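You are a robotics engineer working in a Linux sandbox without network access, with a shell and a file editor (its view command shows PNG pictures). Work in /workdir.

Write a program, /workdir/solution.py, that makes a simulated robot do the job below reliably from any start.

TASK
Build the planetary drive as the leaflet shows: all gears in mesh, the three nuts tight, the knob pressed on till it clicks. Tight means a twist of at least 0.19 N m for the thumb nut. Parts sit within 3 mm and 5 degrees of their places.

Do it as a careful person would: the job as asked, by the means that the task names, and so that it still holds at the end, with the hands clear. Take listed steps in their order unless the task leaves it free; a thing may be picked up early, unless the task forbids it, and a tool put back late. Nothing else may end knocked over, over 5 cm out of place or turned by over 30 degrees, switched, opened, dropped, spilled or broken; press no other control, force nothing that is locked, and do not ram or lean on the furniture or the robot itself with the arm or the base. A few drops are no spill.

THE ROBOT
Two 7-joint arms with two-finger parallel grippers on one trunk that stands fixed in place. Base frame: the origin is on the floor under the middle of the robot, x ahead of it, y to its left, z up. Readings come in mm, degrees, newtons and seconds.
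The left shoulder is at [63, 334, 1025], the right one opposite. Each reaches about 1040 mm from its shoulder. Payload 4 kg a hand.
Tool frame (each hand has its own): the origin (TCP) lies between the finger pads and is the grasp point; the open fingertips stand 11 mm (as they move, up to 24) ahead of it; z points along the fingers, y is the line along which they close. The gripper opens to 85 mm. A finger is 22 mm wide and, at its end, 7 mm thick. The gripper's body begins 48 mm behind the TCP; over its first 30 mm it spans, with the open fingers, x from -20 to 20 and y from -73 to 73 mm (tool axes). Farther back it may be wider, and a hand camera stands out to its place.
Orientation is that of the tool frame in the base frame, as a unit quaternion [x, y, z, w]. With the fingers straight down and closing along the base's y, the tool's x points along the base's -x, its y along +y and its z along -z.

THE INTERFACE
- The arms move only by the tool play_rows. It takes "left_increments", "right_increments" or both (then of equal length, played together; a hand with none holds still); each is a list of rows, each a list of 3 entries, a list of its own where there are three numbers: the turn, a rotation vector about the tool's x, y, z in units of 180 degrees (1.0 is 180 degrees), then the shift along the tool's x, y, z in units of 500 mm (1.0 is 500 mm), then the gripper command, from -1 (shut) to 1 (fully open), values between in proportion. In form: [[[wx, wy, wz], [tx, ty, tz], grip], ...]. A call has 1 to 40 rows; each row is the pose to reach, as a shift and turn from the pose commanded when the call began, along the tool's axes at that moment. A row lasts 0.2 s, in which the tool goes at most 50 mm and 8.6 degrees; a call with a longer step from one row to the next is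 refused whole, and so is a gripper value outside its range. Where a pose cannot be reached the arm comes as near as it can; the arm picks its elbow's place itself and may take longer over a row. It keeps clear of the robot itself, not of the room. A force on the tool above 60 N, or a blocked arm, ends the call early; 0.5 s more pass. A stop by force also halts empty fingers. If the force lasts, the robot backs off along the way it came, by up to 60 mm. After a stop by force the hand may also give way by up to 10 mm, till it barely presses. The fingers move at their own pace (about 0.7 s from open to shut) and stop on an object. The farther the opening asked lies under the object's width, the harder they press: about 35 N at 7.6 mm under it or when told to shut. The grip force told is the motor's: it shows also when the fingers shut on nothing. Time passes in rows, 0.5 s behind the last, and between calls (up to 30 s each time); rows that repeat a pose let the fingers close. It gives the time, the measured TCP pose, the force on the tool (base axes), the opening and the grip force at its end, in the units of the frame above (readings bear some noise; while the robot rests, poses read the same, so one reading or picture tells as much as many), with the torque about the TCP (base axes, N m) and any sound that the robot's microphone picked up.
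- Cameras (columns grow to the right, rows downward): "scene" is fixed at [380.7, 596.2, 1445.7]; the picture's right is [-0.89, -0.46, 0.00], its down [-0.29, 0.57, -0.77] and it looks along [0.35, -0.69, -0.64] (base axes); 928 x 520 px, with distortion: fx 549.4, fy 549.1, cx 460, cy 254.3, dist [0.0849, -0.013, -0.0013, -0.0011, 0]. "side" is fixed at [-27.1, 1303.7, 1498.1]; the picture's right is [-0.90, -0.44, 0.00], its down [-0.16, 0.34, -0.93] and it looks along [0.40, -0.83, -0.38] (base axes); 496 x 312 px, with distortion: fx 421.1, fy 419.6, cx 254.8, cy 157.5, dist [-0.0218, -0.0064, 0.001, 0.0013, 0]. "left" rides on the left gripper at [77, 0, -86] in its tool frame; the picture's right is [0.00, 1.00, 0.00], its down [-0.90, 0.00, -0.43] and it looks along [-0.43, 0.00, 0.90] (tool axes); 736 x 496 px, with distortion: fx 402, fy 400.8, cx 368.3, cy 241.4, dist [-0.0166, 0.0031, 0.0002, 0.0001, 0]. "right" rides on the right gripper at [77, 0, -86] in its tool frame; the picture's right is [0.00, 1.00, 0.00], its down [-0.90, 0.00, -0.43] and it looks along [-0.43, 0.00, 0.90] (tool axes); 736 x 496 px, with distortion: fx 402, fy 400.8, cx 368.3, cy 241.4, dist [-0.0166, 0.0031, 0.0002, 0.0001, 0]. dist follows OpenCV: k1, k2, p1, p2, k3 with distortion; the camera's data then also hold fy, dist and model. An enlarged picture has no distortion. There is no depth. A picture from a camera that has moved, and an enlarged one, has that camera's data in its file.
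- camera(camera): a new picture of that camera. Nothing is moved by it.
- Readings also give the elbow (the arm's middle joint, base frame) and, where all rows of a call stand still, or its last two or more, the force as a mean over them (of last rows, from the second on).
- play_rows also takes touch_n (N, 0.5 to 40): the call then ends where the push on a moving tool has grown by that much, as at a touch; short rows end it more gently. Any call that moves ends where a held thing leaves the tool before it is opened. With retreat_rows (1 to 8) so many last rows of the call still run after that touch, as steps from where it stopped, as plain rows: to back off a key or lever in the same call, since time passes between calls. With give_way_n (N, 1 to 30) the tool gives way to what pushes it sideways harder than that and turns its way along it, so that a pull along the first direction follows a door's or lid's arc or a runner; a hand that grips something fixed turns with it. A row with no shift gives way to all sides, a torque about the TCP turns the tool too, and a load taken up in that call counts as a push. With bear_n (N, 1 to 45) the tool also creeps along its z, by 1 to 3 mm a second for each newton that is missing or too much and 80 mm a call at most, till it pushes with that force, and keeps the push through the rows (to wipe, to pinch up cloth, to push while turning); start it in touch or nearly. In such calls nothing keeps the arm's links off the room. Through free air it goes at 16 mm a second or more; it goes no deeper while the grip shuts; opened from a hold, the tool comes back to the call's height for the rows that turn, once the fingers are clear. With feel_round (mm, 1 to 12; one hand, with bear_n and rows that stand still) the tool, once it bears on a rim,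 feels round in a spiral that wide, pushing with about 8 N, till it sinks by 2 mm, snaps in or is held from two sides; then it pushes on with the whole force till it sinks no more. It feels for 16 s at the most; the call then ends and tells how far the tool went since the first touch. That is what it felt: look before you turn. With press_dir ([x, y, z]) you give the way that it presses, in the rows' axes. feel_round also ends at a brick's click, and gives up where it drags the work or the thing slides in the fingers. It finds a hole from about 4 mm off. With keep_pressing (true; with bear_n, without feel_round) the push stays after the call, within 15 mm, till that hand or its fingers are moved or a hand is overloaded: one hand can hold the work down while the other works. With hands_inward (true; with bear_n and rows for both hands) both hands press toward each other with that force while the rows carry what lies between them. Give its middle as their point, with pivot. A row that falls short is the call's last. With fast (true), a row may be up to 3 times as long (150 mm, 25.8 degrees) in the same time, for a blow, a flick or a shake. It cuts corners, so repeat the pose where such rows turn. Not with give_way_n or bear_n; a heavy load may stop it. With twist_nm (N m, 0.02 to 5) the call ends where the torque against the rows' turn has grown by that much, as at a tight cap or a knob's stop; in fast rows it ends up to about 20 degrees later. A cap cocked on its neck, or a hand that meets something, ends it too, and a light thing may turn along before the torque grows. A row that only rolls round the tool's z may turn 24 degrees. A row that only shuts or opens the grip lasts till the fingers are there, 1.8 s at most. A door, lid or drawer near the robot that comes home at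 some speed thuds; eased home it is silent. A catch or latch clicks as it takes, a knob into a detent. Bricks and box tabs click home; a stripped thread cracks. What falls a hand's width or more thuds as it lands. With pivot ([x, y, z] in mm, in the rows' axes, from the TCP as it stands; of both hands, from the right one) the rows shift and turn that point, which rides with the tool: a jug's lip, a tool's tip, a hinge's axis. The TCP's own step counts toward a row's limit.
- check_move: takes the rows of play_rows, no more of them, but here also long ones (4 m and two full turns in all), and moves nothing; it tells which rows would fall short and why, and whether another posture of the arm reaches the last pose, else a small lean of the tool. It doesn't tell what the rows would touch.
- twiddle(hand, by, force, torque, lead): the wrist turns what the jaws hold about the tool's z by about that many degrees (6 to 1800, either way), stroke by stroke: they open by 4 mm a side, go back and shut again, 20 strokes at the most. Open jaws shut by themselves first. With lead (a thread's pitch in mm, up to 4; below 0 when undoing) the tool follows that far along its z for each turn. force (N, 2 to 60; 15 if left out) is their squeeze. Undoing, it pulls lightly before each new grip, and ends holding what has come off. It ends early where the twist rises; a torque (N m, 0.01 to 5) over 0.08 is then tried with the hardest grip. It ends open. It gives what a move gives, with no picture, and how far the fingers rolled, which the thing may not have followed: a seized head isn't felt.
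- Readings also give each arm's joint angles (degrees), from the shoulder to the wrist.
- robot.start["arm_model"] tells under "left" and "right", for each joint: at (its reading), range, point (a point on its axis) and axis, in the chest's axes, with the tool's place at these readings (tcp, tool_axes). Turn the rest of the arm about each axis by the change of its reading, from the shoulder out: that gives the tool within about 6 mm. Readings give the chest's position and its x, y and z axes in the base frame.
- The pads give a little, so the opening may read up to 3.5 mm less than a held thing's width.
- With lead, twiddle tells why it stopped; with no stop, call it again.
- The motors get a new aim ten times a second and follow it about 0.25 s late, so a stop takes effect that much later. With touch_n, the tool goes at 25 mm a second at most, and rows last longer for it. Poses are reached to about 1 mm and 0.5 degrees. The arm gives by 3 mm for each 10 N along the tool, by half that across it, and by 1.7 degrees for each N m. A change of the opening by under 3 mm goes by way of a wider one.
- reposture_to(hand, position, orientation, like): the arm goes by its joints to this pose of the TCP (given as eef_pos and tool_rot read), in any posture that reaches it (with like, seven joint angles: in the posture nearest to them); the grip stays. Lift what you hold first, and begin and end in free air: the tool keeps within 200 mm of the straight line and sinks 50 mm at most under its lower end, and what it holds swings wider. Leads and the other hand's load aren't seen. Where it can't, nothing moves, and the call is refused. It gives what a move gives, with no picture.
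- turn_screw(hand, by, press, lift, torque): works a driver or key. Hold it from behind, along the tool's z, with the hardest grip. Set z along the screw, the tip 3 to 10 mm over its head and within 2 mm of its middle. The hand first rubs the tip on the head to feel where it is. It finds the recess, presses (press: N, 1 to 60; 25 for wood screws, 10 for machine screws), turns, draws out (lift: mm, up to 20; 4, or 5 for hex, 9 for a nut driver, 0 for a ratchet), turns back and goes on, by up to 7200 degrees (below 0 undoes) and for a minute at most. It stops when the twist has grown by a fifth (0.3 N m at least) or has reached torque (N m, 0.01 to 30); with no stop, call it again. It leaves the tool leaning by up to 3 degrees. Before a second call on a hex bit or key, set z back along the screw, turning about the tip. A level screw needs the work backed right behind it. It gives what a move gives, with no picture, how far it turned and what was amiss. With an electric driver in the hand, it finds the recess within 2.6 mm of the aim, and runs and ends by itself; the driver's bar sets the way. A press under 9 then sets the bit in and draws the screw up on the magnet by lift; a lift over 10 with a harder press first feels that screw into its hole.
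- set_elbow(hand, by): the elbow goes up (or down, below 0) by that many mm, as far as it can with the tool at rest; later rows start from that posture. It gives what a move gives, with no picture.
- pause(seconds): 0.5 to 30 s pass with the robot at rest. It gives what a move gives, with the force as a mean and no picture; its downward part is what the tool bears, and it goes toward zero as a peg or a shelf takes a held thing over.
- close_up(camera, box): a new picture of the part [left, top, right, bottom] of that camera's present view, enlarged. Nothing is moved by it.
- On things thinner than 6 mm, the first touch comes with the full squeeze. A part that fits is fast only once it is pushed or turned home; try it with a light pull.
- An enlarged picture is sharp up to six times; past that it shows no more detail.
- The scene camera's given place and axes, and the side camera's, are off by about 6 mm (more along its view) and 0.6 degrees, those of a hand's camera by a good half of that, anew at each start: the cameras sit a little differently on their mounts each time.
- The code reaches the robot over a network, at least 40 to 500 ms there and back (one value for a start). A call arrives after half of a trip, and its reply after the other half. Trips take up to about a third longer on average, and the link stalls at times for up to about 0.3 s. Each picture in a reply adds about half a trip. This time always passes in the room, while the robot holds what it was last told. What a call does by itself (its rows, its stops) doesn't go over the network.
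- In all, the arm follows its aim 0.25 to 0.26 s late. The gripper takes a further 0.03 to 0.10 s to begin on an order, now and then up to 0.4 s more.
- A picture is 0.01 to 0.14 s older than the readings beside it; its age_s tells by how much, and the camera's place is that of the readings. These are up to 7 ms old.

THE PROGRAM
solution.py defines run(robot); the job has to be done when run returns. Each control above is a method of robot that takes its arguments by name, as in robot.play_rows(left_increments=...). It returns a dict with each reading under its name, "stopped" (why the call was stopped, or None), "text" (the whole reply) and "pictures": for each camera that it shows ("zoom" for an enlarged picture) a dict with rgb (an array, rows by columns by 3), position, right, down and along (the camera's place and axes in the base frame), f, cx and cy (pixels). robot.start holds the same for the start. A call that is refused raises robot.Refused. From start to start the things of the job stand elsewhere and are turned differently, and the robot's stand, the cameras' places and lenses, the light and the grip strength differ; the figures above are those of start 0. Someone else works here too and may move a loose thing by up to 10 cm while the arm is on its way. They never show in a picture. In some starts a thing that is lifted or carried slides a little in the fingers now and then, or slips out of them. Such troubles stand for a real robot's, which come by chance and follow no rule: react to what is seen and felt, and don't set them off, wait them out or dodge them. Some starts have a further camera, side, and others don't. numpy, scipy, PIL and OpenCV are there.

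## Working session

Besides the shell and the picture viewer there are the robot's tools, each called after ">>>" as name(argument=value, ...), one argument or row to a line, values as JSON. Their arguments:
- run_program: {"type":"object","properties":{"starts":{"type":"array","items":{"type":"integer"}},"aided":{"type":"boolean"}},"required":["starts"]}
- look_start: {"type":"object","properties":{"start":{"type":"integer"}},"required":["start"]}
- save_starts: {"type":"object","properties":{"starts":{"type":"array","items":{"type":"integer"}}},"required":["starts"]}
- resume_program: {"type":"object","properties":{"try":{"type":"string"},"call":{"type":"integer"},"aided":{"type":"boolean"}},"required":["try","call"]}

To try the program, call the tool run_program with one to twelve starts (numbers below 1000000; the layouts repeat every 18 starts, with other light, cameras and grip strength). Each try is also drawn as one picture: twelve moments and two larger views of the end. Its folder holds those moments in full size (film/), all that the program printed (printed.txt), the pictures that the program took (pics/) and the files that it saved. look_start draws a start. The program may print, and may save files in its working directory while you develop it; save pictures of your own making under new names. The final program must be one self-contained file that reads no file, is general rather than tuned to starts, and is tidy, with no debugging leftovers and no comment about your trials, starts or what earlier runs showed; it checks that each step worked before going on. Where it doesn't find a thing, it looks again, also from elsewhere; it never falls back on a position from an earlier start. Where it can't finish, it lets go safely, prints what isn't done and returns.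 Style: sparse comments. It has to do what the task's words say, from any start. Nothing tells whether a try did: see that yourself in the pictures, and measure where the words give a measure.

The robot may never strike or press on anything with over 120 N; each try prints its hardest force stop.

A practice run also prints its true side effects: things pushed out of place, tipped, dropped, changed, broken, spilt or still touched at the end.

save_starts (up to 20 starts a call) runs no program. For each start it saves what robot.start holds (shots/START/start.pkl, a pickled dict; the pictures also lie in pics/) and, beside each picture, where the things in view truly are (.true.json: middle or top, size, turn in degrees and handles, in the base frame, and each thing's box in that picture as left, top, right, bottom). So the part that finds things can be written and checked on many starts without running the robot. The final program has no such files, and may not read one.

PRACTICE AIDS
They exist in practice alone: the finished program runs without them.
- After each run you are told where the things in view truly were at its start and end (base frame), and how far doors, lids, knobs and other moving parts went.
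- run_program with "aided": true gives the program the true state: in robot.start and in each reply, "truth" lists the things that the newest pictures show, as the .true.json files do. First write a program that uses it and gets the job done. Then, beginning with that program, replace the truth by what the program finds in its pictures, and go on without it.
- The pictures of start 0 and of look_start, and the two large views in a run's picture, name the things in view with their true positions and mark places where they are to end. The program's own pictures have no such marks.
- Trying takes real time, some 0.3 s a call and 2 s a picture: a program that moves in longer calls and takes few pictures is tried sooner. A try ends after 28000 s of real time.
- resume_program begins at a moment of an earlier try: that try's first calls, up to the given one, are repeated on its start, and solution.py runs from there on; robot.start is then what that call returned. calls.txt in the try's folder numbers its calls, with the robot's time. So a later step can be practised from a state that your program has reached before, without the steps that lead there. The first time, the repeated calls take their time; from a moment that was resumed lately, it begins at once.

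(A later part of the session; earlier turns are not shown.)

```bash
cd /workdir && cat src/e_arm.py
```

```text
# ---------------------------------------------------------------- an arm

LENS = Pose(np.array([76.8, 0, -86]), turn(-25.57 * Y) @ turn(90 * Z))
UPPER_ARM, FOREARM, HAND = 421, 314.4, 309.5
SWIVELS = np.array([-50., -30, -12, 5, 20, 35, 52, 70])
ROW_SHIFT, ROW_TURN = 40, 7.5
OPEN = 85


def stance(bearing, lean):
    """Tool axes with the camera's side at bearing and the fingers leant from straight down toward that side."""
    bearing, lean = np.broadcast_arrays(bearing, lean)
    return turn(bearing[..., None] * Z) @ turn(-lean[..., None] * Y) @ turn(180 * X)


def line(start, end, shift=ROW_SHIFT, spin=ROW_TURN):
    """Evenly spaced poses from start (left out) to end."""
    way = rotvec(end.R @ start.R.T)
    n = int(max(norm(end.p - start.p) / shift, norm(way) / spin)) + 1
    return [Pose(start.p + t * (end.p - start.p), turn(t * way) @ start.R) for t in np.arange(1, n + 1) / n]


def through(poses, **pace):
    return [pose for a, b in zip(poses, poses[1:]) for pose in line(a, b, **pace)]


def spread(balls, p, R):
    """The balls' centres for a stack of tool poses."""
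    return p[:, None] + balls[:, :3] @ R.transpose(0, 2, 1)


class Arm:
    def __init__(self, robot, side, room):
        self.robot, self.side, self.room = robot, side, room
        model = robot.start["arm_model"][side]
        chest = Pose(np.array(robot.start["chest position"]), np.array(robot.start["chest axes"]).T)
        self.rest, self.limits = np.array(model["at"]), np.array(model["range"]).T
        self.points, self.axes = chest.world(model["point"]), unit(model["axis"]) @ chest.R.T
        self.tool = chest @ Pose(np.array(model["tcp"]), np.array(model["tool_axes"]).T)
        self.shoulder = np.r_[self.points[0, :2], self.points[1, 2]]
        self.upright, _, axes = self.chain(np.zeros(7))
        self.signs = np.sign(axes.sum(1))
        self.other = self.load = self.hold = self.tone = None
        self.mount, self.offsets, self.opening, self.parked, self.heard = Pose(np.zeros(3)), [], OPEN, False, ""
        self.read(robot.start)
        self.first_view = self.develop(robot.start["pictures"][side])

    # ------------ kinematics

    def chain(self, q):
        """The tool's pose and the joints' points and axes at joint angles q."""
        frame, points, axes = Pose(np.zeros(3)), [], []
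        for point, axis, R in zip(self.points, self.axes, turn(self.axes * (q - self.rest)[:, None])):
            points.append(frame.world(point))
            axes.append(frame.R @ axis)
            frame = frame @ Pose(point - R @ point, R)
        return frame @ self.tool, np.array(points), np.array(axes)

    def solve(self, q, goal):
        """The joint angles for goal that the least motion from q leads to, or None."""
        for _ in range(8):
            tool, points, axes = self.chain(q)
            error = np.r_[(goal.p - tool.p) / 1000, np.radians(rotvec(goal.R @ tool.R.T))]
            if norm(error) < 5e-4:
                return q if (q > self.limits[0] + 4).all() and (q < self.limits[1] - 3).all() else None
            J = np.c_[np.cross(axes, tool.p - points) / 1000, axes].T
            q = q + np.degrees(J.T @ np.linalg.solve(J @ J.T + 1e-5 * np.eye(6), error))
        return None

    def follow(self, q, path):
        """The joint angles along a path of rows, or None where the arm could not follow it."""
        track = [q]
        for pose in path:
            q = self.solve(q, pose)
            if q is None or abs(q - track[-1]).max() > 20:
                return None
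            track.append(q)
        return track

    def strain(self, q):
        """How near a posture is to a joint's end or a singularity."""
        spare = np.minimum(q - self.limits[0], self.limits[1] - q)
        return ((np.maximum(1 - spare / [30, 20, 30, 22, 40, 15, 40], 0) ** 2).sum(-1) * 4
                + np.maximum(1 - abs(q[..., 5]) / 28, 0) ** 2 * 5 + np.maximum(1 - abs(q[..., 1]) / 15, 0) * 2
                + np.where(spare.min(-1) < 6, np.inf, 0))

    def postures(self, p, R):
        """Rough joint angles for a stack of tool poses and each place of the elbow, and what each costs."""
        wrist = (p - HAND * R[:, :, 2])[:, None]
        span, along = norm(wrist - self.shoulder)[..., None], unit(wrist - self.shoulder)
        out = np.clip((UPPER_ARM ** 2 - FOREARM ** 2 + span ** 2) / (2 * span), 0, UPPER_ARM)
        up = unit(Z - along * along[..., 2:])
        swivel = np.radians(SWIVELS)[:, None]
        elbow = self.shoulder + out * along + np.sqrt(UPPER_ARM ** 2 - out ** 2) * (
            up * np.cos(swivel) + np.cross(up, along) * np.sin(swivel))
        frame, q = np.tile(np.eye(3), elbow.shape[:2] + (1, 1)), []
        for link in (elbow - self.shoulder, wrist - elbow, R[:, None, :, 2], (R @ self.upright.R[0])[:, None]):
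            v = (link[..., None, :] @ frame)[..., 0, :]
            q += [heading(v), angle_between(v, Z)]
            bend = Rotation.from_euler("ZY", np.stack(q[-2:], -1).reshape(-1, 2), degrees=True)
            frame = frame @ bend.as_matrix().reshape(frame.shape)
        q = np.stack(q[:7], -1) * self.signs
        q = np.concatenate([q, wrap(q * [1, 1, 1, 1, 1, -1, 1] + [0, 0, 0, 0, 180, 0, 180])], 1)
        gap = clearance(self.room.fixtures, np.stack([elbow, (elbow + wrist) / 2], 2), np.array([70, 55]))
        cost = np.where(gap < 15, np.inf, np.maximum(1 - gap / 70, 0)) + ((SWIVELS - 18) / 55) ** 2
        return q, self.strain(q) + np.c_[cost, cost + 1]

    def effort(self, p, R, opening, obstacles, margin):
        """What each of a stack of tool poses costs; infinite where it is out of reach or in something."""
        cost = self.postures(p, R)[1].min(1)
        able = np.isfinite(cost)
        if able.any():
            balls = hand_balls(opening)
            gap = clearance(obstacles, spread(balls, p[able], R[able]), balls[:, 3])
            cost[able] += np.where(gap < margin, np.inf, np.exp((margin - gap) / (1 + margin)))
        return cost

    def links(self, points):
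        """Balls that cover the upper arm and forearm."""
        shoulder, elbow, wrist = points[[1, 3, 5]]
        centres = np.vstack([np.linspace(shoulder, elbow, 6)[2:], np.linspace(elbow, wrist, 5)[1:]])
        return Balls(centres, np.array([58, 58, 62, 70, 60, 54, 54, 60]))

    def body(self):
        limb = self.links(self.chain(self.q)[1])
        hand = self.tcp.world([[0, 0, -230], [15, 0, -130], [0, 0, -35]])
        return Balls(np.vstack([limb.centres, hand]), np.r_[limb.radii, 55, 85, 75] + 25)

    def obstacles(self, *ignored):
        parts = [part for part in self.room.parts if part is not self.load and part not in ignored]
        return self.room.fixtures + parts + [self.other.body()] * self.other.parked

    def gaps(self, track, obstacles):
        """The arm's clearance at each posture of a track."""
        balls = hand_balls(self.width)
        if self.load:
            balls = np.vstack([balls, np.pad(self.hold.world(np.vstack(self.load.shape.hulls)), ((0, 0), (0, 1)))])
        tools, joints, _ = zip(*map(self.chain, track))
        limbs = [self.links(points) for points in joints]
        hands = np.array([tool.world(balls[:, :3]) for tool in tools])
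        return np.minimum(clearance(obstacles, hands, balls[:, 3]),
                          clearance(obstacles, np.array([limb.centres for limb in limbs]), limbs[0].radii))

    # ------------ readings and pictures

    def read(self, reply):
        self.reply = reply
        self.reading = np.array(reply[self.side + "_eef_pos"])
        offset = np.mean(self.offsets, 0) if self.offsets else 0
        self.tcp = Pose(self.reading + offset, Rotation.from_quat(reply[self.side + "_tool_rot"]).as_matrix())
        self.q = np.array(reply[self.side + "_joint angles"])
        self.width = reply[self.side + "_gripper_width"]
        self.force, self.moment = (np.array(reply[self.side + name]) for name in ("_wrist_force", "_moment"))
        self.heard += str(reply.get("heard", ""))
        if self.load:
            self.load.pose = self.tcp @ self.hold

    def develop(self, picture):
        """Makes a view of a hand picture; its camera's place tells the tool's pose best."""
        view = View(picture, self.mount, self.tone)
        self.tcp = view.given @ LENS.inv()
        self.offsets.append(self.tcp.p - self.reading)
        view.foreground = [Fingers(self.tcp, self.width)]
        return view

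    def picture(self):
        return self.develop(self.robot.camera(camera=self.side)["pictures"][self.side])

    def close_up(self, point, radius):
        lens = self.first_view
        point = lens.pose.world((self.tcp @ LENS @ self.mount).local(point))
        reply = self.robot.close_up(camera=self.side, box=lens.box(point, radius))
        return self.develop(reply["pictures"]["zoom"])

    # ------------ motion

    def play(self, path, start=None, openings=None, **options):
        """Plays poses as rows, reckoned from start: the pose that the arm was last told."""
        start = start or self.tcp
        openings = [self.opening] * len(path) if openings is None else list(openings)
        for i in range(0, len(path), 40):
            steps = [start.inv() @ pose for pose in path[i:i + 40]]
            rows = [[(rotvec(step.R) / 180).tolist(), (step.p / 500).tolist(), float(np.clip(w / 42.5 - 1, -1, 1))]
                    for step, w in zip(steps, openings[i:])]
            self.read(self.robot.play_rows(**{self.side + "_increments": rows}, **options))
            start, self.opening = start @ steps[-1], openings[i + len(rows) - 1]
            if self.reply["stopped"] or "out of reach" in self.reply["text"]:
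                return False
        return True

    def move(self, *poses, **pace):
        """Goes straight through the poses in free air and lets the arm settle."""
        path = through([self.tcp, *poses], **pace)
        if not self.play(path + path[-1:]):
            raise Trouble(f"the {self.side} arm was stopped: {self.reply['stopped'] or 'out of reach'}")

    def grip(self, *openings):
        self.play([self.tcp] * len(openings), openings=openings)

    def reposture(self, q):
        goal = self.chain(q)[0]
        self.read(self.robot.reposture_to(hand=self.side, position=(goal.p - np.mean(self.offsets, 0)).tolist(),
                                          orientation=Rotation.from_matrix(goal.R).as_quat().tolist(),
                                          like=q.tolist()))
        if self.reply["stopped"]:
            raise Trouble(f"the {self.side} arm was stopped: {self.reply['stopped']}")

    def routes(self, goal, onward):
        """Ways to goal that keep clear and leave a posture fit for the onward poses: (poses, posture, poses)."""
        obstacles = self.obstacles() + [self.other.body()] * (not self.other.parked)
        sequel = through([goal, *onward])

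        def clear(track, margin):
            if track is None:
                return False
            gaps = self.gaps(track, obstacles)
            ramp = 2. * np.arange(len(gaps))
            return (gaps >= np.minimum(margin, np.minimum(gaps[0] + ramp, gaps[-1] + ramp[::-1]) - 4)).all()

        def fit_for_sequel(q):
            track = self.follow(q, sequel)
            limbs = [self.links(self.chain(q)[1]) for q in track or ()]
            return bool(limbs) and all(clearance(obstacles, limb.centres, limb.radii) > 8 for limb in limbs)

        rough, costs = (a[0] for a in self.postures(goal.p[None], goal.R[None]))
        top = max(self.tcp.p[2], goal.p[2])
        detours = [[]] + [[pose + (top + rise - pose.p[2]) * Z for pose in (self.tcp, goal)]
                          for rise in (0, 25, 60, 120)]
        for detour in detours:
            track = self.follow(self.q, through([self.tcp, *detour, goal], shift=15, spin=5))
            if track and self.strain(track[-1]) < costs.min() + 1.5 and clear(track, 12) and fit_for_sequel(track[-1]):
                yield [*detour, goal], None, []
        costs = costs + abs(rough - self.q).max(1) / 150
        ends = [self.solve(rough[i], goal) for i in np.argsort(costs)[:8] if np.isfinite(costs[i])]
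        ends = [q for q in ends if q is not None and fit_for_sequel(q)]
        detours += [[pose + (top + rise - pose.p[2]) * Z + back * unit((self.room.open_air - pose.p) * [1, 1, 0])
                     for pose in (self.tcp, goal)] for rise, back in ((60, 70), (120, 150))]
        for end, detour in product(ends, detours):
            out = self.follow(self.q, through([self.tcp, *detour[:1]], shift=15))
            back = self.follow(end, through([goal, *detour[1:]], shift=15))
            if out and back:
                middle = np.linspace(out[-1], back[-1], int(abs(back[-1] - out[-1]).max() / 2) + 2)
                if clear(out + list(middle) + back[::-1], 20):
                    yield detour[:1], back[-1], [goal] * len(detour[1:])

    def go(self, goal, onward=()):
        """Travels to goal round the obstacles. False if no way is found."""
        for before, posture, after in self.routes(goal, onward):
            self.parked = False
            if before:
                self.move(*before)
            if posture is not None:
                try:
                    self.reposture(posture)
                except self.robot.Refused:
                    continue
            if after:
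                self.move(*after)
            return True
        return False

    def viewpoints(self, point, distances, sideways=(-24, -12, 0, 12, 24)):
        """Tool poses from which the camera sees point, with their costs and the camera's places."""
        turns, leans, across, distance = np.array(list(product(
            range(-180, 180, 30), (-15, 0, 12, 25, 38, 50), sideways, distances)), float).T
        R = stance(heading(point - self.shoulder) + turns, leans)
        sight = unit(np.c_[np.tan(np.radians(across)), np.full(len(R), -0.12), np.ones(len(R))]) @ LENS.R.T
        eyes = point - distance[:, None] * (R @ sight[..., None])[..., 0]
        p = eyes - R @ LENS.p
        obstacles = self.obstacles()
        cost = self.effort(p, R, OPEN, obstacles, 15)
        q, costs = self.postures(p, R)
        able = np.isfinite(cost)
        cost[able] += (costs + abs(q - self.q).max(-1) / 60).min(1)[able] - costs.min(1)[able]
        lines = point + unit(eyes - point)[:, None] * np.arange(40, 160, 12)[:, None]
        blocked = clearance([o for o in obstacles if o.distance(point) > 5], lines) < 10
        return p, R, cost + 5 * blocked + (distance / distances[0] - 1) * 2, eyes

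    def go_to_best(self, p, R, cost, why):
        for i in np.argsort(cost)[:12]:
            if np.isfinite(cost[i]) and self.go(Pose(p[i], R[i])):
                if self.opening < OPEN and not self.load:
                    self.grip(OPEN)
                return
        raise Trouble(f"the {self.side} arm finds no way to {why}")

    def look(self, point, radius, earlier=(), slant=20):
        """A close view of point, from another side than the earlier views."""
        near = max(175, 2.4 * radius)
        p, R, cost, eyes = self.viewpoints(point, (near, 1.3 * near, 1.7 * near))
        cost += ((angle_between(eyes - point, Z) - slant) / 18) ** 2
        for view in earlier:
            cost += (np.maximum(42 - angle_between(eyes - point, view.pose.p - point), 0) / 8) ** 2
        self.go_to_best(p, R, cost, "a viewpoint")
        return self.close_up(point, radius)

    def overlook(self, point):
        """A wide view of point from high above."""
        p, R, cost, eyes = self.viewpoints(point, (420, 350), sideways=(-12, 0, 12))
        cost += (420 - norm(eyes - point)) / 50 + (angle_between(eyes - point, Z) / 15) ** 2
        self.go_to_best(p, R, cost, "a viewpoint")
        view = self.picture()
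        view.foreground += [copy(self.load)] if self.load else []
        return view

    def calibrate(self, point):
        """Finds how the camera sits on its mount, from views of point with the hand turned many ways."""
        views, used = [], []
        for _ in range(9):
            p, R, cost, eyes = self.viewpoints(point, (300, 380), sideways=(-15, 0, 15))
            cost = cost / 2 + (np.maximum(angle_between(eyes - point, Z) - 30, 0) / 12) ** 2
            for other in used:
                cost += 4 * np.exp(-(norm(rotvec(R @ other.T)) / 50) ** 2)
                cost += 2 * np.exp(-(angle_between(R[:, :, 2], other[:, 2]) / 25) ** 2)
            self.go_to_best(p, R, cost, "a viewpoint")
            views.append(self.picture())
            used.append(self.tcp.R)
            if len(views) >= 6:
                self.mount, doubt = solve_mount(views)
                if doubt < 0.25:
                    break
        cells = grid(self.room.bench, (0, 0), (self.room.depth, WORK_WIDTH), 8)
        self.tone = bench_colour(np.vstack([sample(view.chroma(), view.project(cells))[view.sees(cells)] for view in views]))
        for view in views:
            view.pose, view.tone = view.given @ self.mount, self.tone
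        return views

    def park(self):
        """Draws the hand back beside its shoulder, out of the other arm's way."""
        if self.parked:
            return
        bearings, reach, turns = np.array(list(product(range(-60, 150, 15), (330, 400), range(-180, 180, 30))), float).T
        p = self.shoulder + reach[:, None] * toward(bearings) + (self.room.level + 270 - self.shoulder[2]) * Z
        R = stance(bearings + turns, 0)
        outward = self.room.bench.R[:, 1] * (1 if self.side == "left" else -1)
        cost = self.effort(p, R, OPEN, self.obstacles(), 25) + norm(rotvec(R @ self.tcp.R.T)) / 120
        self.go_to_best(p, R, cost + abs((p - self.shoulder) @ outward - 170) / 60, "its resting place")
        self.parked = True
```

```bash
cd /workdir && cat src/c_vision.py src/f_survey.py
```

```text
# ---------------------------------------------------------------- pictures

class View:
    """A picture with its camera; mount corrects the camera's given place, tone is the bench's colour in it."""

    def __init__(self, picture, mount=Pose(np.zeros(3)), tone=None):
        self.rgb = np.ascontiguousarray(picture["rgb"], np.uint8)
        axes = np.array([picture[k] for k in ("right", "down", "along")], float).T
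        self.given = Pose(np.array(picture["position"], float), Rotation.from_matrix(axes).as_matrix())
        self.pose = self.given @ mount
        self.focal = np.array([picture["f"], picture.get("fy", picture["f"])])
        self.centre = np.array([picture["cx"], picture["cy"]]) - 0.5
        self.dist = np.array(picture.get("dist", np.zeros(5)), float)
        self.size = np.array(self.rgb.shape[1::-1])
        self.tone, self.layers = tone, {}
        self.foreground, self.screens = [], []

    def project(self, points):
        v = self.pose.local(points)
        depth = np.maximum(v[..., 2], 1)
        x, y = np.clip(v[..., 0] / depth, -1.5, 1.5), np.clip(v[..., 1] / depth, -1.5, 1.5)
        k1, k2, p1, p2, k3 = self.dist
        r2 = x * x + y * y
        gain = 1 + r2 * (k1 + r2 * (k2 + r2 * k3))
        bent = [x * gain + 2 * p1 * x * y + p2 * (r2 + 2 * x * x), y * gain + 2 * p2 * x * y + p1 * (r2 + 2 * y * y)]
        return np.stack(bent, -1) * self.focal + self.centre

    def rays(self, pixels):
        flat = (np.reshape(pixels, (-1, 1, 2)) - self.centre) / self.focal
        flat = cv2.undistortPoints(flat, np.eye(3), self.dist)[:, 0]
        return unit(np.c_[flat, np.ones(len(flat))]) @ self.pose.R.T

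    def on_level(self, pixels, z):
        rays = self.rays(pixels)
        return self.pose.p + rays * (z - self.pose.p[2]) / np.minimum(rays[:, 2:], -1e-3)

    def scale(self, point):
        return self.focal[0] / max(self.pose.local(point)[2], 1)

    def sees(self, points, border=3):
        pixels = self.project(points)
        seen = ((pixels > border) & (pixels < self.size - 1 - border)).all(-1)
        for screen in self.foreground + self.screens:
            seen &= ~screen.hides(self.pose.p, points)
        return seen

    def behind(self, screens):
        view = copy(self)
        view.screens = screens
        return view

    def box(self, point, radius):
        """The part of the picture to enlarge for a ball of that radius."""
        slant = norm(point - self.pose.p) / max(self.pose.local(point)[2], 1)
        half = self.size / 2 * np.clip(2 * radius * self.scale(point) * slant ** 0.5 / self.size[1], 1 / 6, 0.98)
        middle = np.clip(self.project(point), half, self.size - half)
        return [int(v) for v in np.r_[middle - half, middle + half].round()]

    def layer(self, blur):
        """The smoothed logarithm of the picture, in which edges don't depend on the light."""
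        level = int(np.clip(round(2 * np.log2(max(blur, 1))), 0, 6))
        if level not in self.layers:
            smooth = cv2.GaussianBlur(self.rgb.astype(np.float32), (0, 0), 2 ** (level / 2))
            self.layers[level] = np.log(smooth + np.float32(4 + 0.12 * self.rgb.mean()))
        return self.layers[level]

    def chroma(self, blur=1):
        """Log ratios red/green and blue/green, which shadows leave alone, and the log brightness."""
        logs = np.log(cv2.GaussianBlur(self.rgb.astype(np.float32), (0, 0), blur) + 3)
        return np.dstack([logs[..., 0] - logs[..., 1], logs[..., 2] - logs[..., 1], logs[..., 1]])

    @cached_property
    def tints(self):
        """A mask for each kind of colour, and one ("any") for all that the fingers leave open."""
        red, blue, light = np.moveaxis(self.chroma() - self.tone, -1, 0)
        bench = (np.hypot(red, blue) < 0.055) & (light > -1.3)
        grey = ~bench & (abs(red - 0.1) < 0.09) & (abs(blue + 0.07) < 0.1)
        masks = dict(bench=bench, wood=(abs(red - 0.32) < 0.11) & (abs(blue + 0.4) < 0.1), grey=grey,
                     dark=grey & (light < -0.62), yellow=(blue < -0.55) & (abs(red - 0.3) < 0.3), blue=blue > 0.25,
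                     red=red > 0.75, green=(red < -0.2) & (blue < -0.1), any=True)
        pixels = np.dstack(np.meshgrid(*(np.arange(1.5, n, 4) for n in self.size)))
        free = self.behind([]).sees(self.pose.p + 300 * self.rays(pixels), -1).reshape(pixels.shape[:2])
        free = cv2.resize(free.astype(np.uint8), tuple(self.size))
        return {name: free * mask for name, mask in masks.items()}

    def silhouette(self, hulls, shrink=1):
        mask = np.zeros(self.size[::-1] // shrink, np.uint8)
        for points in hulls:
            cv2.fillConvexPoly(mask, cv2.convexHull(((self.project(points) + 0.5) // shrink).astype(np.int32)), 1)
        return mask


def sample(image, pixels):
    return cv2.remap(image, np.asarray(pixels, np.float32), None, cv2.INTER_LINEAR, borderMode=cv2.BORDER_REPLICATE)


def match_edges(shape, pose, view, reach):
    """For each edge point in sight: its normal, the way to the picture's edge, and that edge's strength."""
    points, tangents, labels = outline(shape, pose.local(view.pose.p))
    points = pose.world(points)
    seen = view.sees(points)
    points, labels = points[seen], labels[seen]
    normals = unit(np.cross(tangents[seen] @ pose.R.T, view.pose.p - points))
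    if not len(points):
        return points, normals, np.zeros(0), np.zeros(0), labels
    scale = view.scale(pose.p)
    reach = max(reach, 1.5 / scale)
    step = max(reach / 6, 0.6 / scale)
    ticks = np.arange(-14, 15) * step
    pixels = view.project(points)
    across = view.project(points + normals) - pixels
    lines = pixels[:, None] + across[:, None] * ticks[:, None]
    along = (across[:, ::-1] * [1, -1])[:, None] * max(0.25, 1.5 / scale)
    image = view.layer(0.7 * step * scale)
    profile = sum(sample(image, lines + k * along) for k in (-1, 0, 1)) / 3
    change = profile[:, 2:] - profile[:, :-2]
    grey = change.mean(2, keepdims=True)
    slope = norm(grey + 2 * (change - grey))
    before, here, after = slope[:, :-2], slope[:, 1:-1], slope[:, 2:]
    relief = np.maximum(here - np.percentile(slope, 35, axis=1)[:, None], 0) * (here >= before) * (here >= after)
    strength = relief ** 2 / (relief ** 2 + 0.04 ** 2)
    best = (np.sqrt(relief * strength) * np.exp(-0.5 * (ticks[2:-2] / reach) ** 2)).argmax(1)
    a, b, c, strength = (v[np.arange(len(best)), best] for v in (before, here, after, strength))
    ways = ticks[2:-2][best] + step * np.clip(0.5 * (c - a) / np.maximum(2 * b - a - c, 1e-6), -0.5, 0.5)
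    return points, normals, ways, strength, labels


FREE, UPRIGHT, FLAT = (0, 1, 2, 3, 4, 5), (0, 1, 2, 5), (0, 1, 5)


def fit(shape, pose, views, reaches=(2, 1.2, 0.7, 0.4, 0.25, 0.2), free=FREE):
    """Moves pose till the shape's edges lie on those of the views. Gives it and the share of edges found."""
    free, score = list(free), 0
    for reach in reaches:
        found = [match_edges(shape, pose, view, reach) for view in views]
        points, normals, ways, strength, _ = (np.concatenate(column) for column in zip(*found))
        if len(points) < 20:
            return pose, 0
        middle = pose.at(shape.height / 2)
        J = np.c_[normals, np.cross(points - middle, normals) / shape.radius][:, free]
        slack = max(0.5 * reach, 0.7 / max(view.scale(middle) for view in views))
        step = np.zeros(6)
        for spread in (3, 1.5, 1):
            weights = strength / (1 + ((ways - J @ step[free]) / (spread * slack)) ** 2)
            step[free] = np.linalg.solve(J.T * weights @ J + 0.05 * np.eye(len(free)), J.T * weights @ ways)
        pose = pose.turned(turn(np.degrees(step[3:] / shape.radius)), middle) + step[:3]
        score = np.mean(strength * np.exp(-0.5 * ((ways - J @ step[free]) / (2 * slack)) ** 2))
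    return pose, score


def miss(a, rays_a, b, rays_b):
    """By what angle (radians) rays from eyes a and b pass each other."""
    normal = np.cross(rays_a, rays_b)
    square = np.maximum(np.sum(normal ** 2, -1), 1e-9)
    far_a, far_b = (np.sum(np.cross(b - a, rays) * normal, -1) / square for rays in (rays_b, rays_a))
    return normal @ (b - a) / np.sqrt(square) / np.maximum(np.hypot(far_a, far_b), 100)


def solve_mount(views):
    """The camera's true seat, from features that the views share, and how unsure it is."""
    sift, features = cv2.SIFT_create(1500, contrastThreshold=0.02, enable_precise_upscale=True), []
    for view in views:
        grey = cv2.cvtColor(view.rgb, cv2.COLOR_RGB2GRAY)
        keys, marks = sift.detectAndCompute(cv2.convertScaleAbs(grey, alpha=200 / np.percentile(grey, 95)), None)
        if len(keys) > 20:
            rays = view.rays([key.pt for key in keys])
            seen = view.sees(view.pose.p + 300 * rays)
            features.append((view.given, rays[seen] @ view.pose.R, marks[seen]))

    def misses(x, a, rays_a, b, rays_b):
        a, b = (given @ Pose(x[:3], turn(x[3:])) for given in (a, b))
        return miss(a.p, rays_a @ a.R.T, b.p, rays_b @ b.R.T)

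    pairs = []
    for (a, rays_a, marks_a), (b, rays_b, marks_b) in combinations(features, 2):
        matches = [(m.queryIdx, m.trainIdx) for m, n in cv2.BFMatcher().knnMatch(marks_a, marks_b, 2)
                   if m.distance < 0.7 * n.distance]
        if len(matches) > 10 and norm(a.p - b.p) > 30:
            i, j = np.transpose(matches)
            sound = abs(misses(np.zeros(6), a, rays_a[i], b, rays_b[j])) < 0.04
            pairs.append((a, rays_a[i[sound]], b, rays_b[j[sound]]))
    if not pairs:
        raise Trouble("a hand camera shows nothing to calibrate on")
    result = least_squares(lambda x: np.concatenate([misses(x, *pair) * 1000 for pair in pairs] + [x / 20]),
                           np.zeros(6), loss="cauchy", f_scale=0.8)
    doubt = np.sqrt(np.diag(np.linalg.pinv(result.jac.T @ result.jac))[:3].max()) * 0.7
    return Pose(result.x[:3], turn(result.x[3:])), doubt


# ---------------------------------------------------------------- the bench and what lies on it

CELL, WORK_WIDTH = 2, 1020
LEAFLET_SLOPE, LEAFLET_HEIGHT = 60.5, 270


def bench_colour(colours):
    """The bench's colour among samples of chroma: the bluest that is common."""
    counts, *edges = np.histogram2d(colours[:, 0], colours[:, 1], 60, [[-0.6, 0.6]] * 2)
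    counts = cv2.GaussianBlur(counts, (0, 0), 1)
    peaks = np.argwhere((counts == cv2.dilate(counts, np.ones((5, 5)))) & (counts >= 0.08 * counts.max()))
    peak = peaks[(peaks[:, 1] - peaks[:, 0]).argmax()]
    return np.median(colours[norm(colours[:, :2] - edges[0][peak] - 0.01) < 0.07], 0)


def disc(radius):
    return cv2.getStructuringElement(cv2.MORPH_ELLIPSE, (2 * int(radius) + 1,) * 2)


def opened(mask, radius):
    return cv2.morphologyEx(mask.astype(np.uint8), cv2.MORPH_OPEN, disc(radius)) > 0


def grown(mask, radius):
    return cv2.dilate(mask.astype(np.uint8), disc(radius)) > 0


def blobs(mask, least=1):
    """The connected patches of a mask, the largest first."""
    _, labels, stats, _ = cv2.connectedComponentsWithStats(mask.astype(np.uint8))
    return [labels == i + 1 for i in np.argsort(-stats[1:, 4]) if stats[i + 1, 4] >= least]


def grid(frame, low, high, cell):
    u, v = np.meshgrid(*(np.arange(a, b, cell) for a, b in zip(low, high)), indexing="ij")
    return frame.world(np.dstack([u, v, np.zeros_like(u)]))


class Plan:
    """A level seen from above: for each cell and tint, the share of the views that show that tint there."""

    def __init__(self, cells, views, screens=()):
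        self.cells, votes = cells, {}
        hulls = [hull for screen in screens for hull in screen.hulls()]
        for view in views:
            pixels = view.project(cells).astype(np.float32)
            free = np.pad(1 - view.silhouette(hulls)[2:-2, 2:-2], 2)
            weight = sample(cv2.erode(free, disc(2)), pixels) * np.maximum(unit(view.pose.p - cells)[..., 2] - 0.6, 0)
            for name, mask in view.tints.items():
                votes[name] = votes.get(name, 0) + weight * sample(mask, pixels)
        self.share = {name: vote / np.maximum(votes["any"], 1e-3) for name, vote in votes.items()}

    def around(self, share, inner, outer):
        """The mean of share over a ring round each cell."""
        ticks = np.arange(-(outer // CELL), outer // CELL + 1) * CELL
        r = np.hypot(*np.meshgrid(ticks, ticks))
        kernel = (r >= inner) & (r <= outer)
        return cv2.filter2D(share.astype(float), -1, kernel / kernel.sum())

    def peaks(self, response, least, apart, most):
        found = []
        while response.max() > least and len(found) < most:
            spot = self.cells.reshape(-1, 3)[response.argmax()]
            found.append((spot, response.max()))
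            response = np.where(norm(self.cells - spot) < apart, 0, response)
        return found

    def candidates(self, shape, free, most):
        """The spots that look most like the shape, and how much."""
        inner, outer = {RING: (64, 75), COVER: (0, 10), SUN: (0, 18), PLANET: (0, 22)}.get(shape, (0, shape.radius))
        return self.peaks(self.around(self.share[shape.tint] * free, inner, outer), 0.5 if shape is SUN else 0.35,
                          1.9 * outer, most)


class Room:
    """The bench's frame has its origin at the front right corner, x toward the back wall and y to the left."""

    def __init__(self):
        self.parts, self.furniture, self.boards = [], [], []
        self.base = None

    @property
    def level(self):
        return self.bench.p[2]

    @property
    def open_air(self):
        return self.bench.world([0, 450, 250])

    @property
    def fixtures(self):
        far = 3000
        top, back_wall = Box(self.bench, (-3, -far, -far), (far, far, 0)), Box(self.bench, (self.depth, -far, -far), (far,) * 3)
        side_wall, doorway = Box(self.bench, (-far,) * 3, (far, -2, far)), Box(self.bench, (-far,) * 3, (-45, 35, far))
        trunk = Box(Pose(np.zeros(3)), (-100, -420, 0), (130, 420, 900))
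        return [top, back_wall, side_wall, doorway, trunk] + self.furniture + self.boards

    def floor(self, points):
        points = points * [1, 1, 0] + (self.level + 4) * Z
        return self.level + BOARD_HEIGHT * (clearance(self.boards, points[..., None, :]) < 0)

    def screened(self, views, part):
        """The views without the places where other parts hide this one."""
        others = [other for other in self.parts if other is not part and not other.doubt
                  and (other is not self.base or part.middle[2] < other.pose.p[2])]
        return [view.behind([other for other in others if other.distance(
            np.linspace(part.middle, view.pose.p, 30)).min() < part.shape.radius + 8]) for view in views]

    def move_base(self, pose):
        """Notes a new pose of the base and of all that is mounted on it."""
        old = self.base.pose
        for part in self.parts:
            if part.mounted:
                part.pose = part.pose.turned(turn(wrap(pose.yaw - old.yaw, 120) * Z), old.p) + (pose.p - old.p)

    def cells(self, height):
        return grid(self.bench + height * Z, (-50, -50), (self.depth + 50, WORK_WIDTH), CELL)

    def within(self, points, border):
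        x, y, _ = np.moveaxis(self.bench.local(points), -1, 0)
        return (x > border) & (x < self.depth - border) & (y > border)

    def sketch(self, view):
        """A first idea of the bench, from a fixed camera; the ring's size gives its height."""
        colours = view.chroma(1.5)
        reds = blobs(opened(colours[..., 0] - np.median(colours[..., 0]) > 0.75, 1), 300)
        if not reds:
            raise Trouble("the ring gear is not in sight")
        rim = view.on_level(np.argwhere(grown(reds[0], 1))[:, ::-1], 0)
        width = np.ptp(rim @ unit(np.cross(Z, rim.mean(0) - view.pose.p)))
        ring = view.pose.p + (rim.mean(0) - view.pose.p) * 2 * RING.radius / width - 18 * Z
        cells = grid(Pose(ring), (-900, -900), (900, 900), 4)
        seen, plan = view.sees(cells), sample(colours, view.project(cells))
        close = seen & (norm(cells - ring) < 300)
        plan -= bench_colour(plan[close])
        blue = opened(seen & (norm(plan[..., :2]) < 0.09) & (plan[..., 2] > -0.7), 1)
        joined = blobs(grown(blue | (seen & (plan[..., 1] < -0.4) & (plan[..., 2] > -0.7)), 1))
        top = max(joined, key=lambda patch: np.sum(patch & close)) & blue
        soft = cv2.GaussianBlur(top.astype(np.float32), (0, 0), 3)
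        slope = (np.gradient(soft, axis=0) + 1j * np.gradient(soft, axis=1))[~grown(~seen, 8)]
        votes = [np.sum(abs(slope) * np.exp(-(wrap(np.angle(slope, True) - a, 90) / 3) ** 2)) for a in range(90)]
        R = turn((heading(ring) + wrap(np.argmax(votes) - heading(ring), 90)) * Z)
        spots = cells[top] @ R
        _, row, counts = np.unique(spots[:, 0] // 16, return_inverse=True, return_counts=True)
        low, high = np.percentile(spots[counts[row] > 0.08 * counts.max()], [0.4, 99.6], axis=0)
        self.bench, self.depth = Pose(R @ low, R), high[0] - low[0]
        self.furniture = [Box(self.bench, (0, 0, 0), (self.depth, 3000, 110)),
                          Box(self.bench, (0.57 * self.depth, 0, 0), (self.depth, 3000, 500), LEAFLET_SLOPE)]

    def find_base(self, views):
        """Finds the drive base; the first time, that also tells the bench's height."""
        plan = Plan(self.cells(PLATE_HEIGHT), views)
        body = plan.share["any"] - plan.share["bench"] - plan.share["wood"] - plan.share["green"]
        response = (plan.around(body, 0, 70) - 0.7 * plan.around(body, 88, 110)) * self.within(plan.cells, 60)
        rises, free = ((0,), FLAT) if self.base else ((-12, 0, 12), UPRIGHT)
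        fits = [fit(replace(BASE, trio=None), Pose(spot + rise * Z), views, (14, 9, 6, 4, 2.5, 1.5), free)
                for (spot, _), rise in product(plan.peaks(response, 0.3, 80, 3), rises)]
        pose, score = max(fits, key=second, default=(None, 0))
        if score < 0.3:
            raise Trouble("the drive base is not in sight")
        turns = [pose.spun(heading(pose.p) + yaw) for yaw in range(-60, 60, 6)]
        pose, _ = max((fit(BASE, guess, views, (2.5, 1.5), free) for guess in turns), key=second)
        if self.base:
            self.move_base(pose)
        else:
            self.bench += (pose.p[2] - PLATE_HEIGHT - self.level) * Z
            self.base = Part(BASE, pose, mounted=True)
            self.parts.append(self.base)

    def footprint(self, spots, height, slope=90):
        (_, _), _, yaw = cv2.minAreaRect(spots[:, :2].astype(np.float32))
        frame = Pose(self.bench.p, turn((self.bench.yaw + wrap(yaw - self.bench.yaw, 90)) * Z))
        local = frame.local(spots)[:, :2]
        return Box(frame, np.r_[local.min(0) - 1, 0], np.r_[local.max(0) + 1, height], slope)

    def furnish(self, views):
        """Measures the bench's edges, the boards, the leaflets and whatever else stands about."""
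        plan = Plan(self.cells(2), views)
        spots = plan.cells[opened(plan.share["bench"] > 0.4, 2)]

        def profiles(yaw):
            return [np.histogram(v, np.arange(v.min() - 4, v.max() + 6, CELL)) for v in (spots @ turn(yaw * Z)).T[:2]]

        yaw = max(self.bench.yaw + np.arange(-3.9, 4, 0.2),
                  key=lambda yaw: sum(np.sum(np.diff(counts) ** 2.) for counts, _ in profiles(yaw)))
        xs, ys = (edges[:-1][counts > 0.22 * counts.max()] for counts, edges in profiles(yaw))
        R = turn(yaw * Z)
        self.bench, self.depth = Pose(R @ [xs[0], ys[0], self.level], R), np.ptp(xs)

        plan = Plan(self.cells(BOARD_HEIGHT), views)
        share, cells = plan.share, plan.cells
        wood = opened((share["wood"] > 0.4) & self.within(cells, 0), 2)
        self.boards = [self.footprint(cells[patch & wood], BOARD_HEIGHT) for patch in blobs(grown(wood, 7), 3000)]
        solid = (share["bench"] < 0.12) & (share["wood"] + share["blue"] + share["red"] < 0.7) & self.within(cells, 4)
        solid = binary_fill_holes(~opened(~solid, 1))
        self.furniture = [Box(self.bench, (0, WORK_WIDTH, 0), (self.depth, 3000, 130)),
                          Box(self.bench, (0.57 * self.depth, WORK_WIDTH, 0), (self.depth, 3000, 500), LEAFLET_SLOPE)]
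        for patch in blobs(opened(solid & (self.base.distance(cells) > 4), 8)):
            x, y, _ = self.bench.local(cells[patch]).max(0)
            if share["green"][patch].mean() > 0.4:
                self.furniture.append(self.footprint(cells[patch], 30))
            elif x > self.depth - 70 and patch.sum() * CELL ** 2 > 8000:
                core = opened(patch, 24)
                self.furniture.append(self.footprint(cells[core if core.any() else patch], LEAFLET_HEIGHT, LEAFLET_SLOPE))
            elif y > WORK_WIDTH - 20:
                self.furniture.append(self.footprint(cells[patch], 130))

    def spot_parts(self, views, near=None):
        """Adds a rough guess for each thing on the bench that looks like a part and isn't known yet."""
        plan = Plan(self.cells(12), views, [part for part in self.parts if part.mounted] + self.furniture[2:])
        cells = plan.cells
        free = self.within(cells, 3) & (clearance(self.furniture, cells[..., None, :] - 11 * Z) > 2)
        if near is not None:
            free &= norm((cells - near)[..., :2]) < 220

        def beside(part):
            gap = norm((cells - part.middle)[..., :2])
            return (gap > part.shape.radius + 3) | (gap < 58) & (part.shape is RING)

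        for part in self.parts:
            free &= beside(part)
        for shape, count in KIT.items():
            doubts = [part.doubt for part in self.parts if part.shape is shape]
            if doubts.count(0) == count:
                continue
            missing = max(count - len(doubts), 0)
            spots = plan.candidates(shape, free, 6 if shape is COVER else missing + 1)
            found = [(Pose(np.r_[spot[:2], self.floor(spot)]), likeness) for spot, likeness in spots]
            if shape is COVER:
                fits = [fit(replace(COVER, trio=None), Pose(np.r_[pose.p[:2], self.level + rise]), views, (4, 2.5, 1.5),
                            UPRIGHT) for pose, _ in found for rise in (0, BOARD_HEIGHT)]
                found = [(pose, score) for pose, score in sorted(fits, key=second)[-1:] if score > 0.35]
            found = [Part(shape, pose, doubt=3.5 - likeness) for pose, likeness in found]
            self.parts += found
            for part in found[:missing]:
                free &= beside(part)

    def spot_on_base(self, views, shape):
        """Adds rough guesses for a part that may have fallen onto the base."""
        mounted = [part for part in self.parts if part.mounted and part is not self.base]
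        top = 21 if any(part.shape is COVER for part in mounted) else 8 if len(mounted) > 3 else 0
        alike = [part for part in mounted if part.shape.tint == shape.tint and part.shape is not COVER]
        plan = Plan(self.cells(PLATE_HEIGHT + top + 8), views, alike)
        for spot, likeness in plan.candidates(shape, norm((plan.cells - self.base.pose.p)[..., :2]) < 75 + shape.radius, 2):
            self.parts.append(Part(shape, Pose(spot - 8 * Z), doubt=4.5 - likeness))
```

```bash
cd /workdir && cat dev/trace.py && cat dev/sum.sh && cat dev/fake.py && cat dev/mkstate.py && cat dev/x1.py && ls runs
```

```text
# ==== dev trace
import time as _time, functools as _ft, pickle as _pk, traceback as _tb
np.set_printoptions(precision=2,suppress=True,linewidth=200)
_T=dict(t=0,n=0,pic=0,job=None,log=None,last=None)
def _log(*a):
    if _T['log'] is None: _T['log']=open('trace.txt','w',buffering=1)
    print(f"{_T['t']:.0f} c{_T['n']}",*[round(float(x),2) if isinstance(x,(float,np.floating)) else x for x in a],file=_T['log'])
def _wrap(owner,name,after=None,before=None):
    f=owner[name] if isinstance(owner,dict) else getattr(owner,name)
    def g(*a,**k):
        b=before(*a,**k) if before else None
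        try: r=f(*a,**k)
        except Trouble as e:
            if not getattr(e,'logged',0): _log('!!',name,str(e)[:200]); e.logged=1
            raise
        if after: after(r,b,*a,**k)
        return r
    if isinstance(owner,dict): owner[name]=g
    else: setattr(owner,name,g)
class _Robot:
    def __init__(s,r): s.r=r; s.start=r.start; s.Refused=r.Refused
    def __getattr__(s,n):
        def g(**k):
            _T['n']+=1
            try: o=getattr(s.r,n)(**k)
            except s.r.Refused as e: _log('REFUSED',n,str(e)[:150]); raise
            _T['t']=o.get('t',_T['t'])
            side='left' if 'left_increments' in k else 'right'
            opts={a:b for a,b in k.items() if a in('touch_n','bear_n','twist_nm')}
            if o.get('heard') or (o.get('stopped') and not opts) or 'out of reach' in o['text']: _log('  *',n,o.get('heard'),str(o.get('stopped'))[:110],'OOR'*('out of reach' in o['text']))
            if opts: _log('    ',opts,'STOP' if o['stopped'] else '',np.array(o[side+'_eef_pos']),np.array(o[side+'_wrist_force']),o[side+'_gripper_width'])
            return o
        return g
def _last(r,b,*a,**k): _T['last']=r[1]; _T.setdefault('sc',[]).append(round(float(r[1]),2))
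_wrap(globals(),'fit',_last)
_wrap(globals(),'locate',lambda r,b,s,g,V:_log('  locate',s.name,len(V),r[0].p,'tilt',round(r[0].tilt),r[1]))
_wrap(Arm,'calibrate',lambda r,b,a,p:_log('calib',a.side,len(r),a.mount.p,a.tone))
_wrap(Room,'spot_parts',lambda r,b,m,*a:_log('spot',[(p.shape.name[-4:],*p.pose.p[:2].round().astype(int).tolist(),round(float(p.doubt),1)) for p in m.parts if p not in b]),lambda m,*a:list(m.parts))
_wrap(Room,'spot_on_base',lambda r,b,m,*a:_log('spot base',[(p.shape.name[-4:],*p.pose.p[:2].round().astype(int).tolist(),round(float(p.doubt),1)) for p in m.parts if p not in b]),lambda m,*a:list(m.parts))
def _b(j): _T['sc']=[]; return j.room.base.pose
_wrap(Job,'inspect',lambda r,b,j:_log('  inspect',j.hand.side,j.room.base.pose.p-b.p,wrap(j.room.base.pose.yaw-b.yaw),_T['sc'][0],_T['sc'][-1]),_b)
_wrap(Job,'base_stayed',lambda r,b,j:_log('  stayed',r,_T['last']))
_wrap(Hand,'reach_for',lambda g,b,a,p,*x:_log('  reach',a.side,p.shape.name,'lean',round(np.degrees(np.arctan2(g.tool.R[2,0],-g.tool.R[2,2]))),'world',round(180-a.tcp.tilt),'cost',g.cost,'glance',_T['last'],x[1:]))
def _g(a): _T['sc']=[]; return a.hold
_wrap(Hand,'gauge_load',lambda r,b,a:_log('  load',a.hold.at(a.load.shape.height/2)-b.at(a.load.shape.height/2),rotvec(a.hold.R@b.R.T),_T['sc'][:2],max(_T['sc'][-27:]),a.width),_g)
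_wrap(Job,'offer',lambda g,b,j,s:_log('  offer',g.p))
for _n in('slide_on','start_nut','press_knob'): _wrap(Job,_n,lambda r,b,j,s,g:_log('  inserted',r,j.hand.tcp.p-g.p))
_wrap(Job,'confirm',lambda r,b,j,s,p:_log('  seated',j.seat(s).local(p.pose.p),wrap(p.pose.yaw-j.seat(s).yaw,s.shape.period or 1e-6),_T['last']))
_wrap(Job,'tighten',lambda r,b,j,s:_log('  tight',j.seat(s).local(j.seated[s].pose.p)))
_wrap(Job,'set_down',lambda r,b,j,standing:_log('  set down',standing))
for _n in('recover','survey','rearrange'): _wrap(Job,_n,None,lambda *a,_n=_n:_log(_n))
def _state(j):
    f=lambda P:[P.p.round(3).tolist(),rotvec(P.R).round(3).tolist()]; m=j.room
    box=lambda B:[(f(b.pose),np.array(b.low,float).tolist(),np.array(b.high,float).tolist(),b.slope) for b in B]
    return dict(call=_T['n'],bench=f(m.bench),depth=float(m.depth),furn=box(m.furniture),boards=box(m.boards),parts=[(p.shape.name,f(p.pose),float(p.doubt),p.mounted) for p in m.parts],
      arms=[(f(a.mount),np.mean(a.offsets,0).tolist(),None if a.tone is None else a.tone.tolist(),a.parked,float(a.opening)) for a in j.arms],hands=[j.arms.index(a) for a in j.hands],hand=j.hand and j.arms.index(j.hand),
      seated=[(STEPS.index(s),m.parts.index(p)) for s,p in j.seated.items()],done=len(j.done),model=j.robot.start['arm_model'])
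def _step(j,s):
    _log('STEP',STEPS.index(s),s.shape.name)
    with open('states.txt','a') as o: o.write(repr(_state(j))+'\n')
_wrap(Job,'carry_out',None,_step)
if 'STATE' in globals():
    def _prepare(j):
        g=lambda a:Pose(np.array(a[0]),turn(a[1])); m=j.room; S=STATE; shapes={s.name:s for s in(BASE,*KIT)}
        box=lambda B:[Box(g(a),np.array(l),np.array(h),s) for a,l,h,s in B]
        m.bench,m.depth,m.furniture,m.boards=g(S['bench']),S['depth'],box(S['furn']),box(S['boards']); m.parts=[Part(shapes[n],g(a),d,k) for n,a,d,k in S['parts']]; m.base=m.parts[0]
        for a,(mo,o,t,pk,op) in zip(j.arms,S['arms']): a.mount=g(mo); a.offsets=[np.array(o)]*30; a.tone=t and np.array(t); a.parked=pk; a.opening=op
        j.hands=[j.arms[i] for i in S['hands']]; j.hand=None if S['hand'] is None else j.arms[S['hand']]
        j.seated={STEPS[s]:m.parts[p] for s,p in S['seated']}; j.done=STEPS[:S['done']]
    Job.prepare=_prepare
    _co=Job.carry_out
    Job.carry_out=lambda j,s:None if s in j.done or STEPS.index(s)>STATE.get('last',99) else _co(j,s)
_run=run
def run(robot):
    r=_Robot(robot)
    if 'STATE' in globals():
        _T['n']=STATE['call']
        st=dict(r.pause(seconds=.5)); st['arm_model']=STATE['model']; st['pictures']={h:r.camera(camera=h)['pictures'][h] for h in('left','right')}; r.start=st
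    try: _run(r)
    except Exception: _log(_tb.format_exc()); raise
    _log('END')
ATTEMPTS=5
def _pm(a,*poses,**pace):
    tr=a.follow(a.q,through([a.tcp,*poses],shift=15,spin=5)); return tr and (tr[-1],len(through([a.tcp,*poses],**pace)))
def _am(r,b,a,*p,**k):
    if b:
        e=a.chain(a.q)[1][3]-a.chain(b[0])[1][3]
        if norm(e)>12: _log('   elbow',a.side,b[1],e.round(),a.q.round(),b[0].round())
_wrap(Arm,'move',_am,_pm)
_wrap(Hand,'twist',lambda r,b,a,x:_T.setdefault('tw',[]).append(round(float(r),2)))
_wrap(Job,'pull_up',lambda r,b,j,*a:_log('  pull_up',r,_T.pop('tw'),j.hand.reply[j.hand.side+'_finger_force']))
def _late(j,*a):
    if _T['t']>2900: raise Trouble('dev time limit')
_wrap(Job,'recover',None,_late)
for d in /workdir/runs/$1*; do echo "== $d $(tail -1 $d/trace.txt)"; grep -E '!!|  \*|REFUSED|rearrange|set down|survey|Traceback|Error|inserted False|stayed False|pull_up False' $d/trace.txt | grep -v 'snap' | cut -c1-${2:-150} | head -${3:-14}; done
exec(open('/workdir/dev/common.py').read())
class Fake:
    class Refused(Exception): pass
    def __init__(s,n): s.start=pickle.load(open(f'/workdir/shots/{n%18}/start.pkl','rb'))
def job_from(run,idx):
    d=glob.glob(f'/workdir/runs/{run}')[0]; S=[eval(l) for l in open(d+'/states.txt')]; S=S[idx] if idx<0 else [s for s in S if s['call']==idx][0]
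    r=Fake(int(d.split('start')[1])); r.start['arm_model']=S['model']; j=Job(r)
    g=lambda a:Pose(np.array(a[0]),turn(a[1])); m=j.room
    box=lambda B:[Box(g(a),np.array(l),np.array(h),s) for a,l,h,s in B]
    m.bench,m.depth,m.furniture,m.boards=g(S['bench']),S['depth'],box(S['furn']),box(S['boards']); m.parts=[Part(SHAPES[n],g(a),d,k) for n,a,d,k in S['parts']]; m.base=m.parts[0]
    j.hands=[j.arms[i] for i in S['hands']]; j.hand=None if S['hand'] is None else j.arms[S['hand']]
    j.seated={STEPS[s]:m.parts[p] for s,p in S['seated']}; j.done=STEPS[:S['done']]
    for a in j.arms: a.park()
    return j
def _play(s,path,start=None,openings=None,**k):
    tr=s.follow(s.q,through([s.tcp]+list(path),shift=15,spin=5))
    if tr is None: s.reply=dict(stopped='fake unreachable'); return False
    s.q=tr[-1]; s.tcp=path[-1]
    if openings: s.opening=s.width=openings[-1]
    return True
def _rep(s,q): s.q=q; s.tcp=s.chain(q)[0]
Arm.play=_play; Arm.reposture=_rep
import sys,glob
run,call=sys.argv[1],int(sys.argv[2])
S=[eval(l) for l in open(glob.glob(f'/workdir/runs/{run}*/states.txt')[0])]
S=[s for s in S if s['call']==call][0]
if len(sys.argv)>3: S['last']=int(sys.argv[3])
open('/workdir/dev/state.py','w').write('STATE='+repr(S)+'\n')
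def extra(o): return [l[:150] for l in o['text'].split('\n') if not l.startswith(('t:','left_','right_','chest','right joints','left joints'))]
def _build(j):
    j.prepare(); step=STEPS[9]; nut=j.seated[step]
    sweep=j.take_nut(nut); arm=j.hand; axis=nut.pose.p; start,wide=arm.goal,arm.opening
    _log('tips',nut.pose.local(start.at(fingertip(24.4))),'nut',j.seat(step).local(nut.pose.p))
    def show(tag): _log(tag,round(norm(rotvec(arm.tcp.R@start.R.T))),arm.force,np.array(arm.reply['right_moment']),arm.width,arm.reply['right_finger_force'],extra(arm.reply))
    def back():
        t=norm(rotvec(arm.tcp.R@start.R.T)); arm.grip(wide); arm.play(helix(start,axis,t)[::-1]+[start]*2)
    def curve():
        arm.play([start]*4,openings=[wide,wide-7,0,0]); cmd=start
        for p in helix(start,axis,66):
            arm.play([p,p],start=cmd); cmd=p; show('step')
        back()
    curve()
    for tw in (.28,.28,.22):
        arm.play([start]*4,openings=[wide,wide-7,0,0]); s=helix(start,axis,90); arm.play(s+s[-1:],start=start,twist_nm=tw); show('sep'); back()
    for n in (4,4,7,7):
        s=helix(start,axis,90); arm.play([start]*n+s+s[-1:],openings=[wide,wide-7]+[0]*(len(s)+n-1),twist_nm=.28); show(f'joint{n}'); back()
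    for k in range(2):
        arm.play([start]*4,openings=[wide,wide-7,0,0]); s=[start.turned(turn(-a*Z),axis) for a in range(3,91,3)]; arm.play(s+s[-1:],start=start,twist_nm=.28); show('slow'); back()
    for lean in (24,16):
        out,up,cost=side_grips(NUT,NUT.bands[0],lean,True); i=cost.argmin(); b=heading(axis-arm.shoulder)+30; R=stance(b,lean)
        start=Pose(axis+out[i]*toward(b)+up[i]*Z-fingertip(24.4)*R[:,2],R); _log('lean',lean,out[i],up[i])
        arm.move(arm.tcp+30*Z,start+30*Z); arm.move(start,shift=5); curve()
        for tw in (.28,.28):
            arm.play([start]*4,openings=[wide,wide-7,0,0]); s=helix(start,axis,66); arm.play(s+s[-1:],start=start,twist_nm=tw); show('sep'); back()
    arm.withdraw()
Job.build=_build
002_start0
003_start0
004_start0
005_start1
006_start15
007_start15
008_start15
009_start15
010_start15
011_start15
012_start0
012_start10
012_start11
012_start2
012_start4
012_start5
012_start8
012_start9
013_start11
013_start15
014_start15
015_start0
015_start1
015_start10
015_start11
015_start2
015_start3
015_start4
015_start5
015_start9
```

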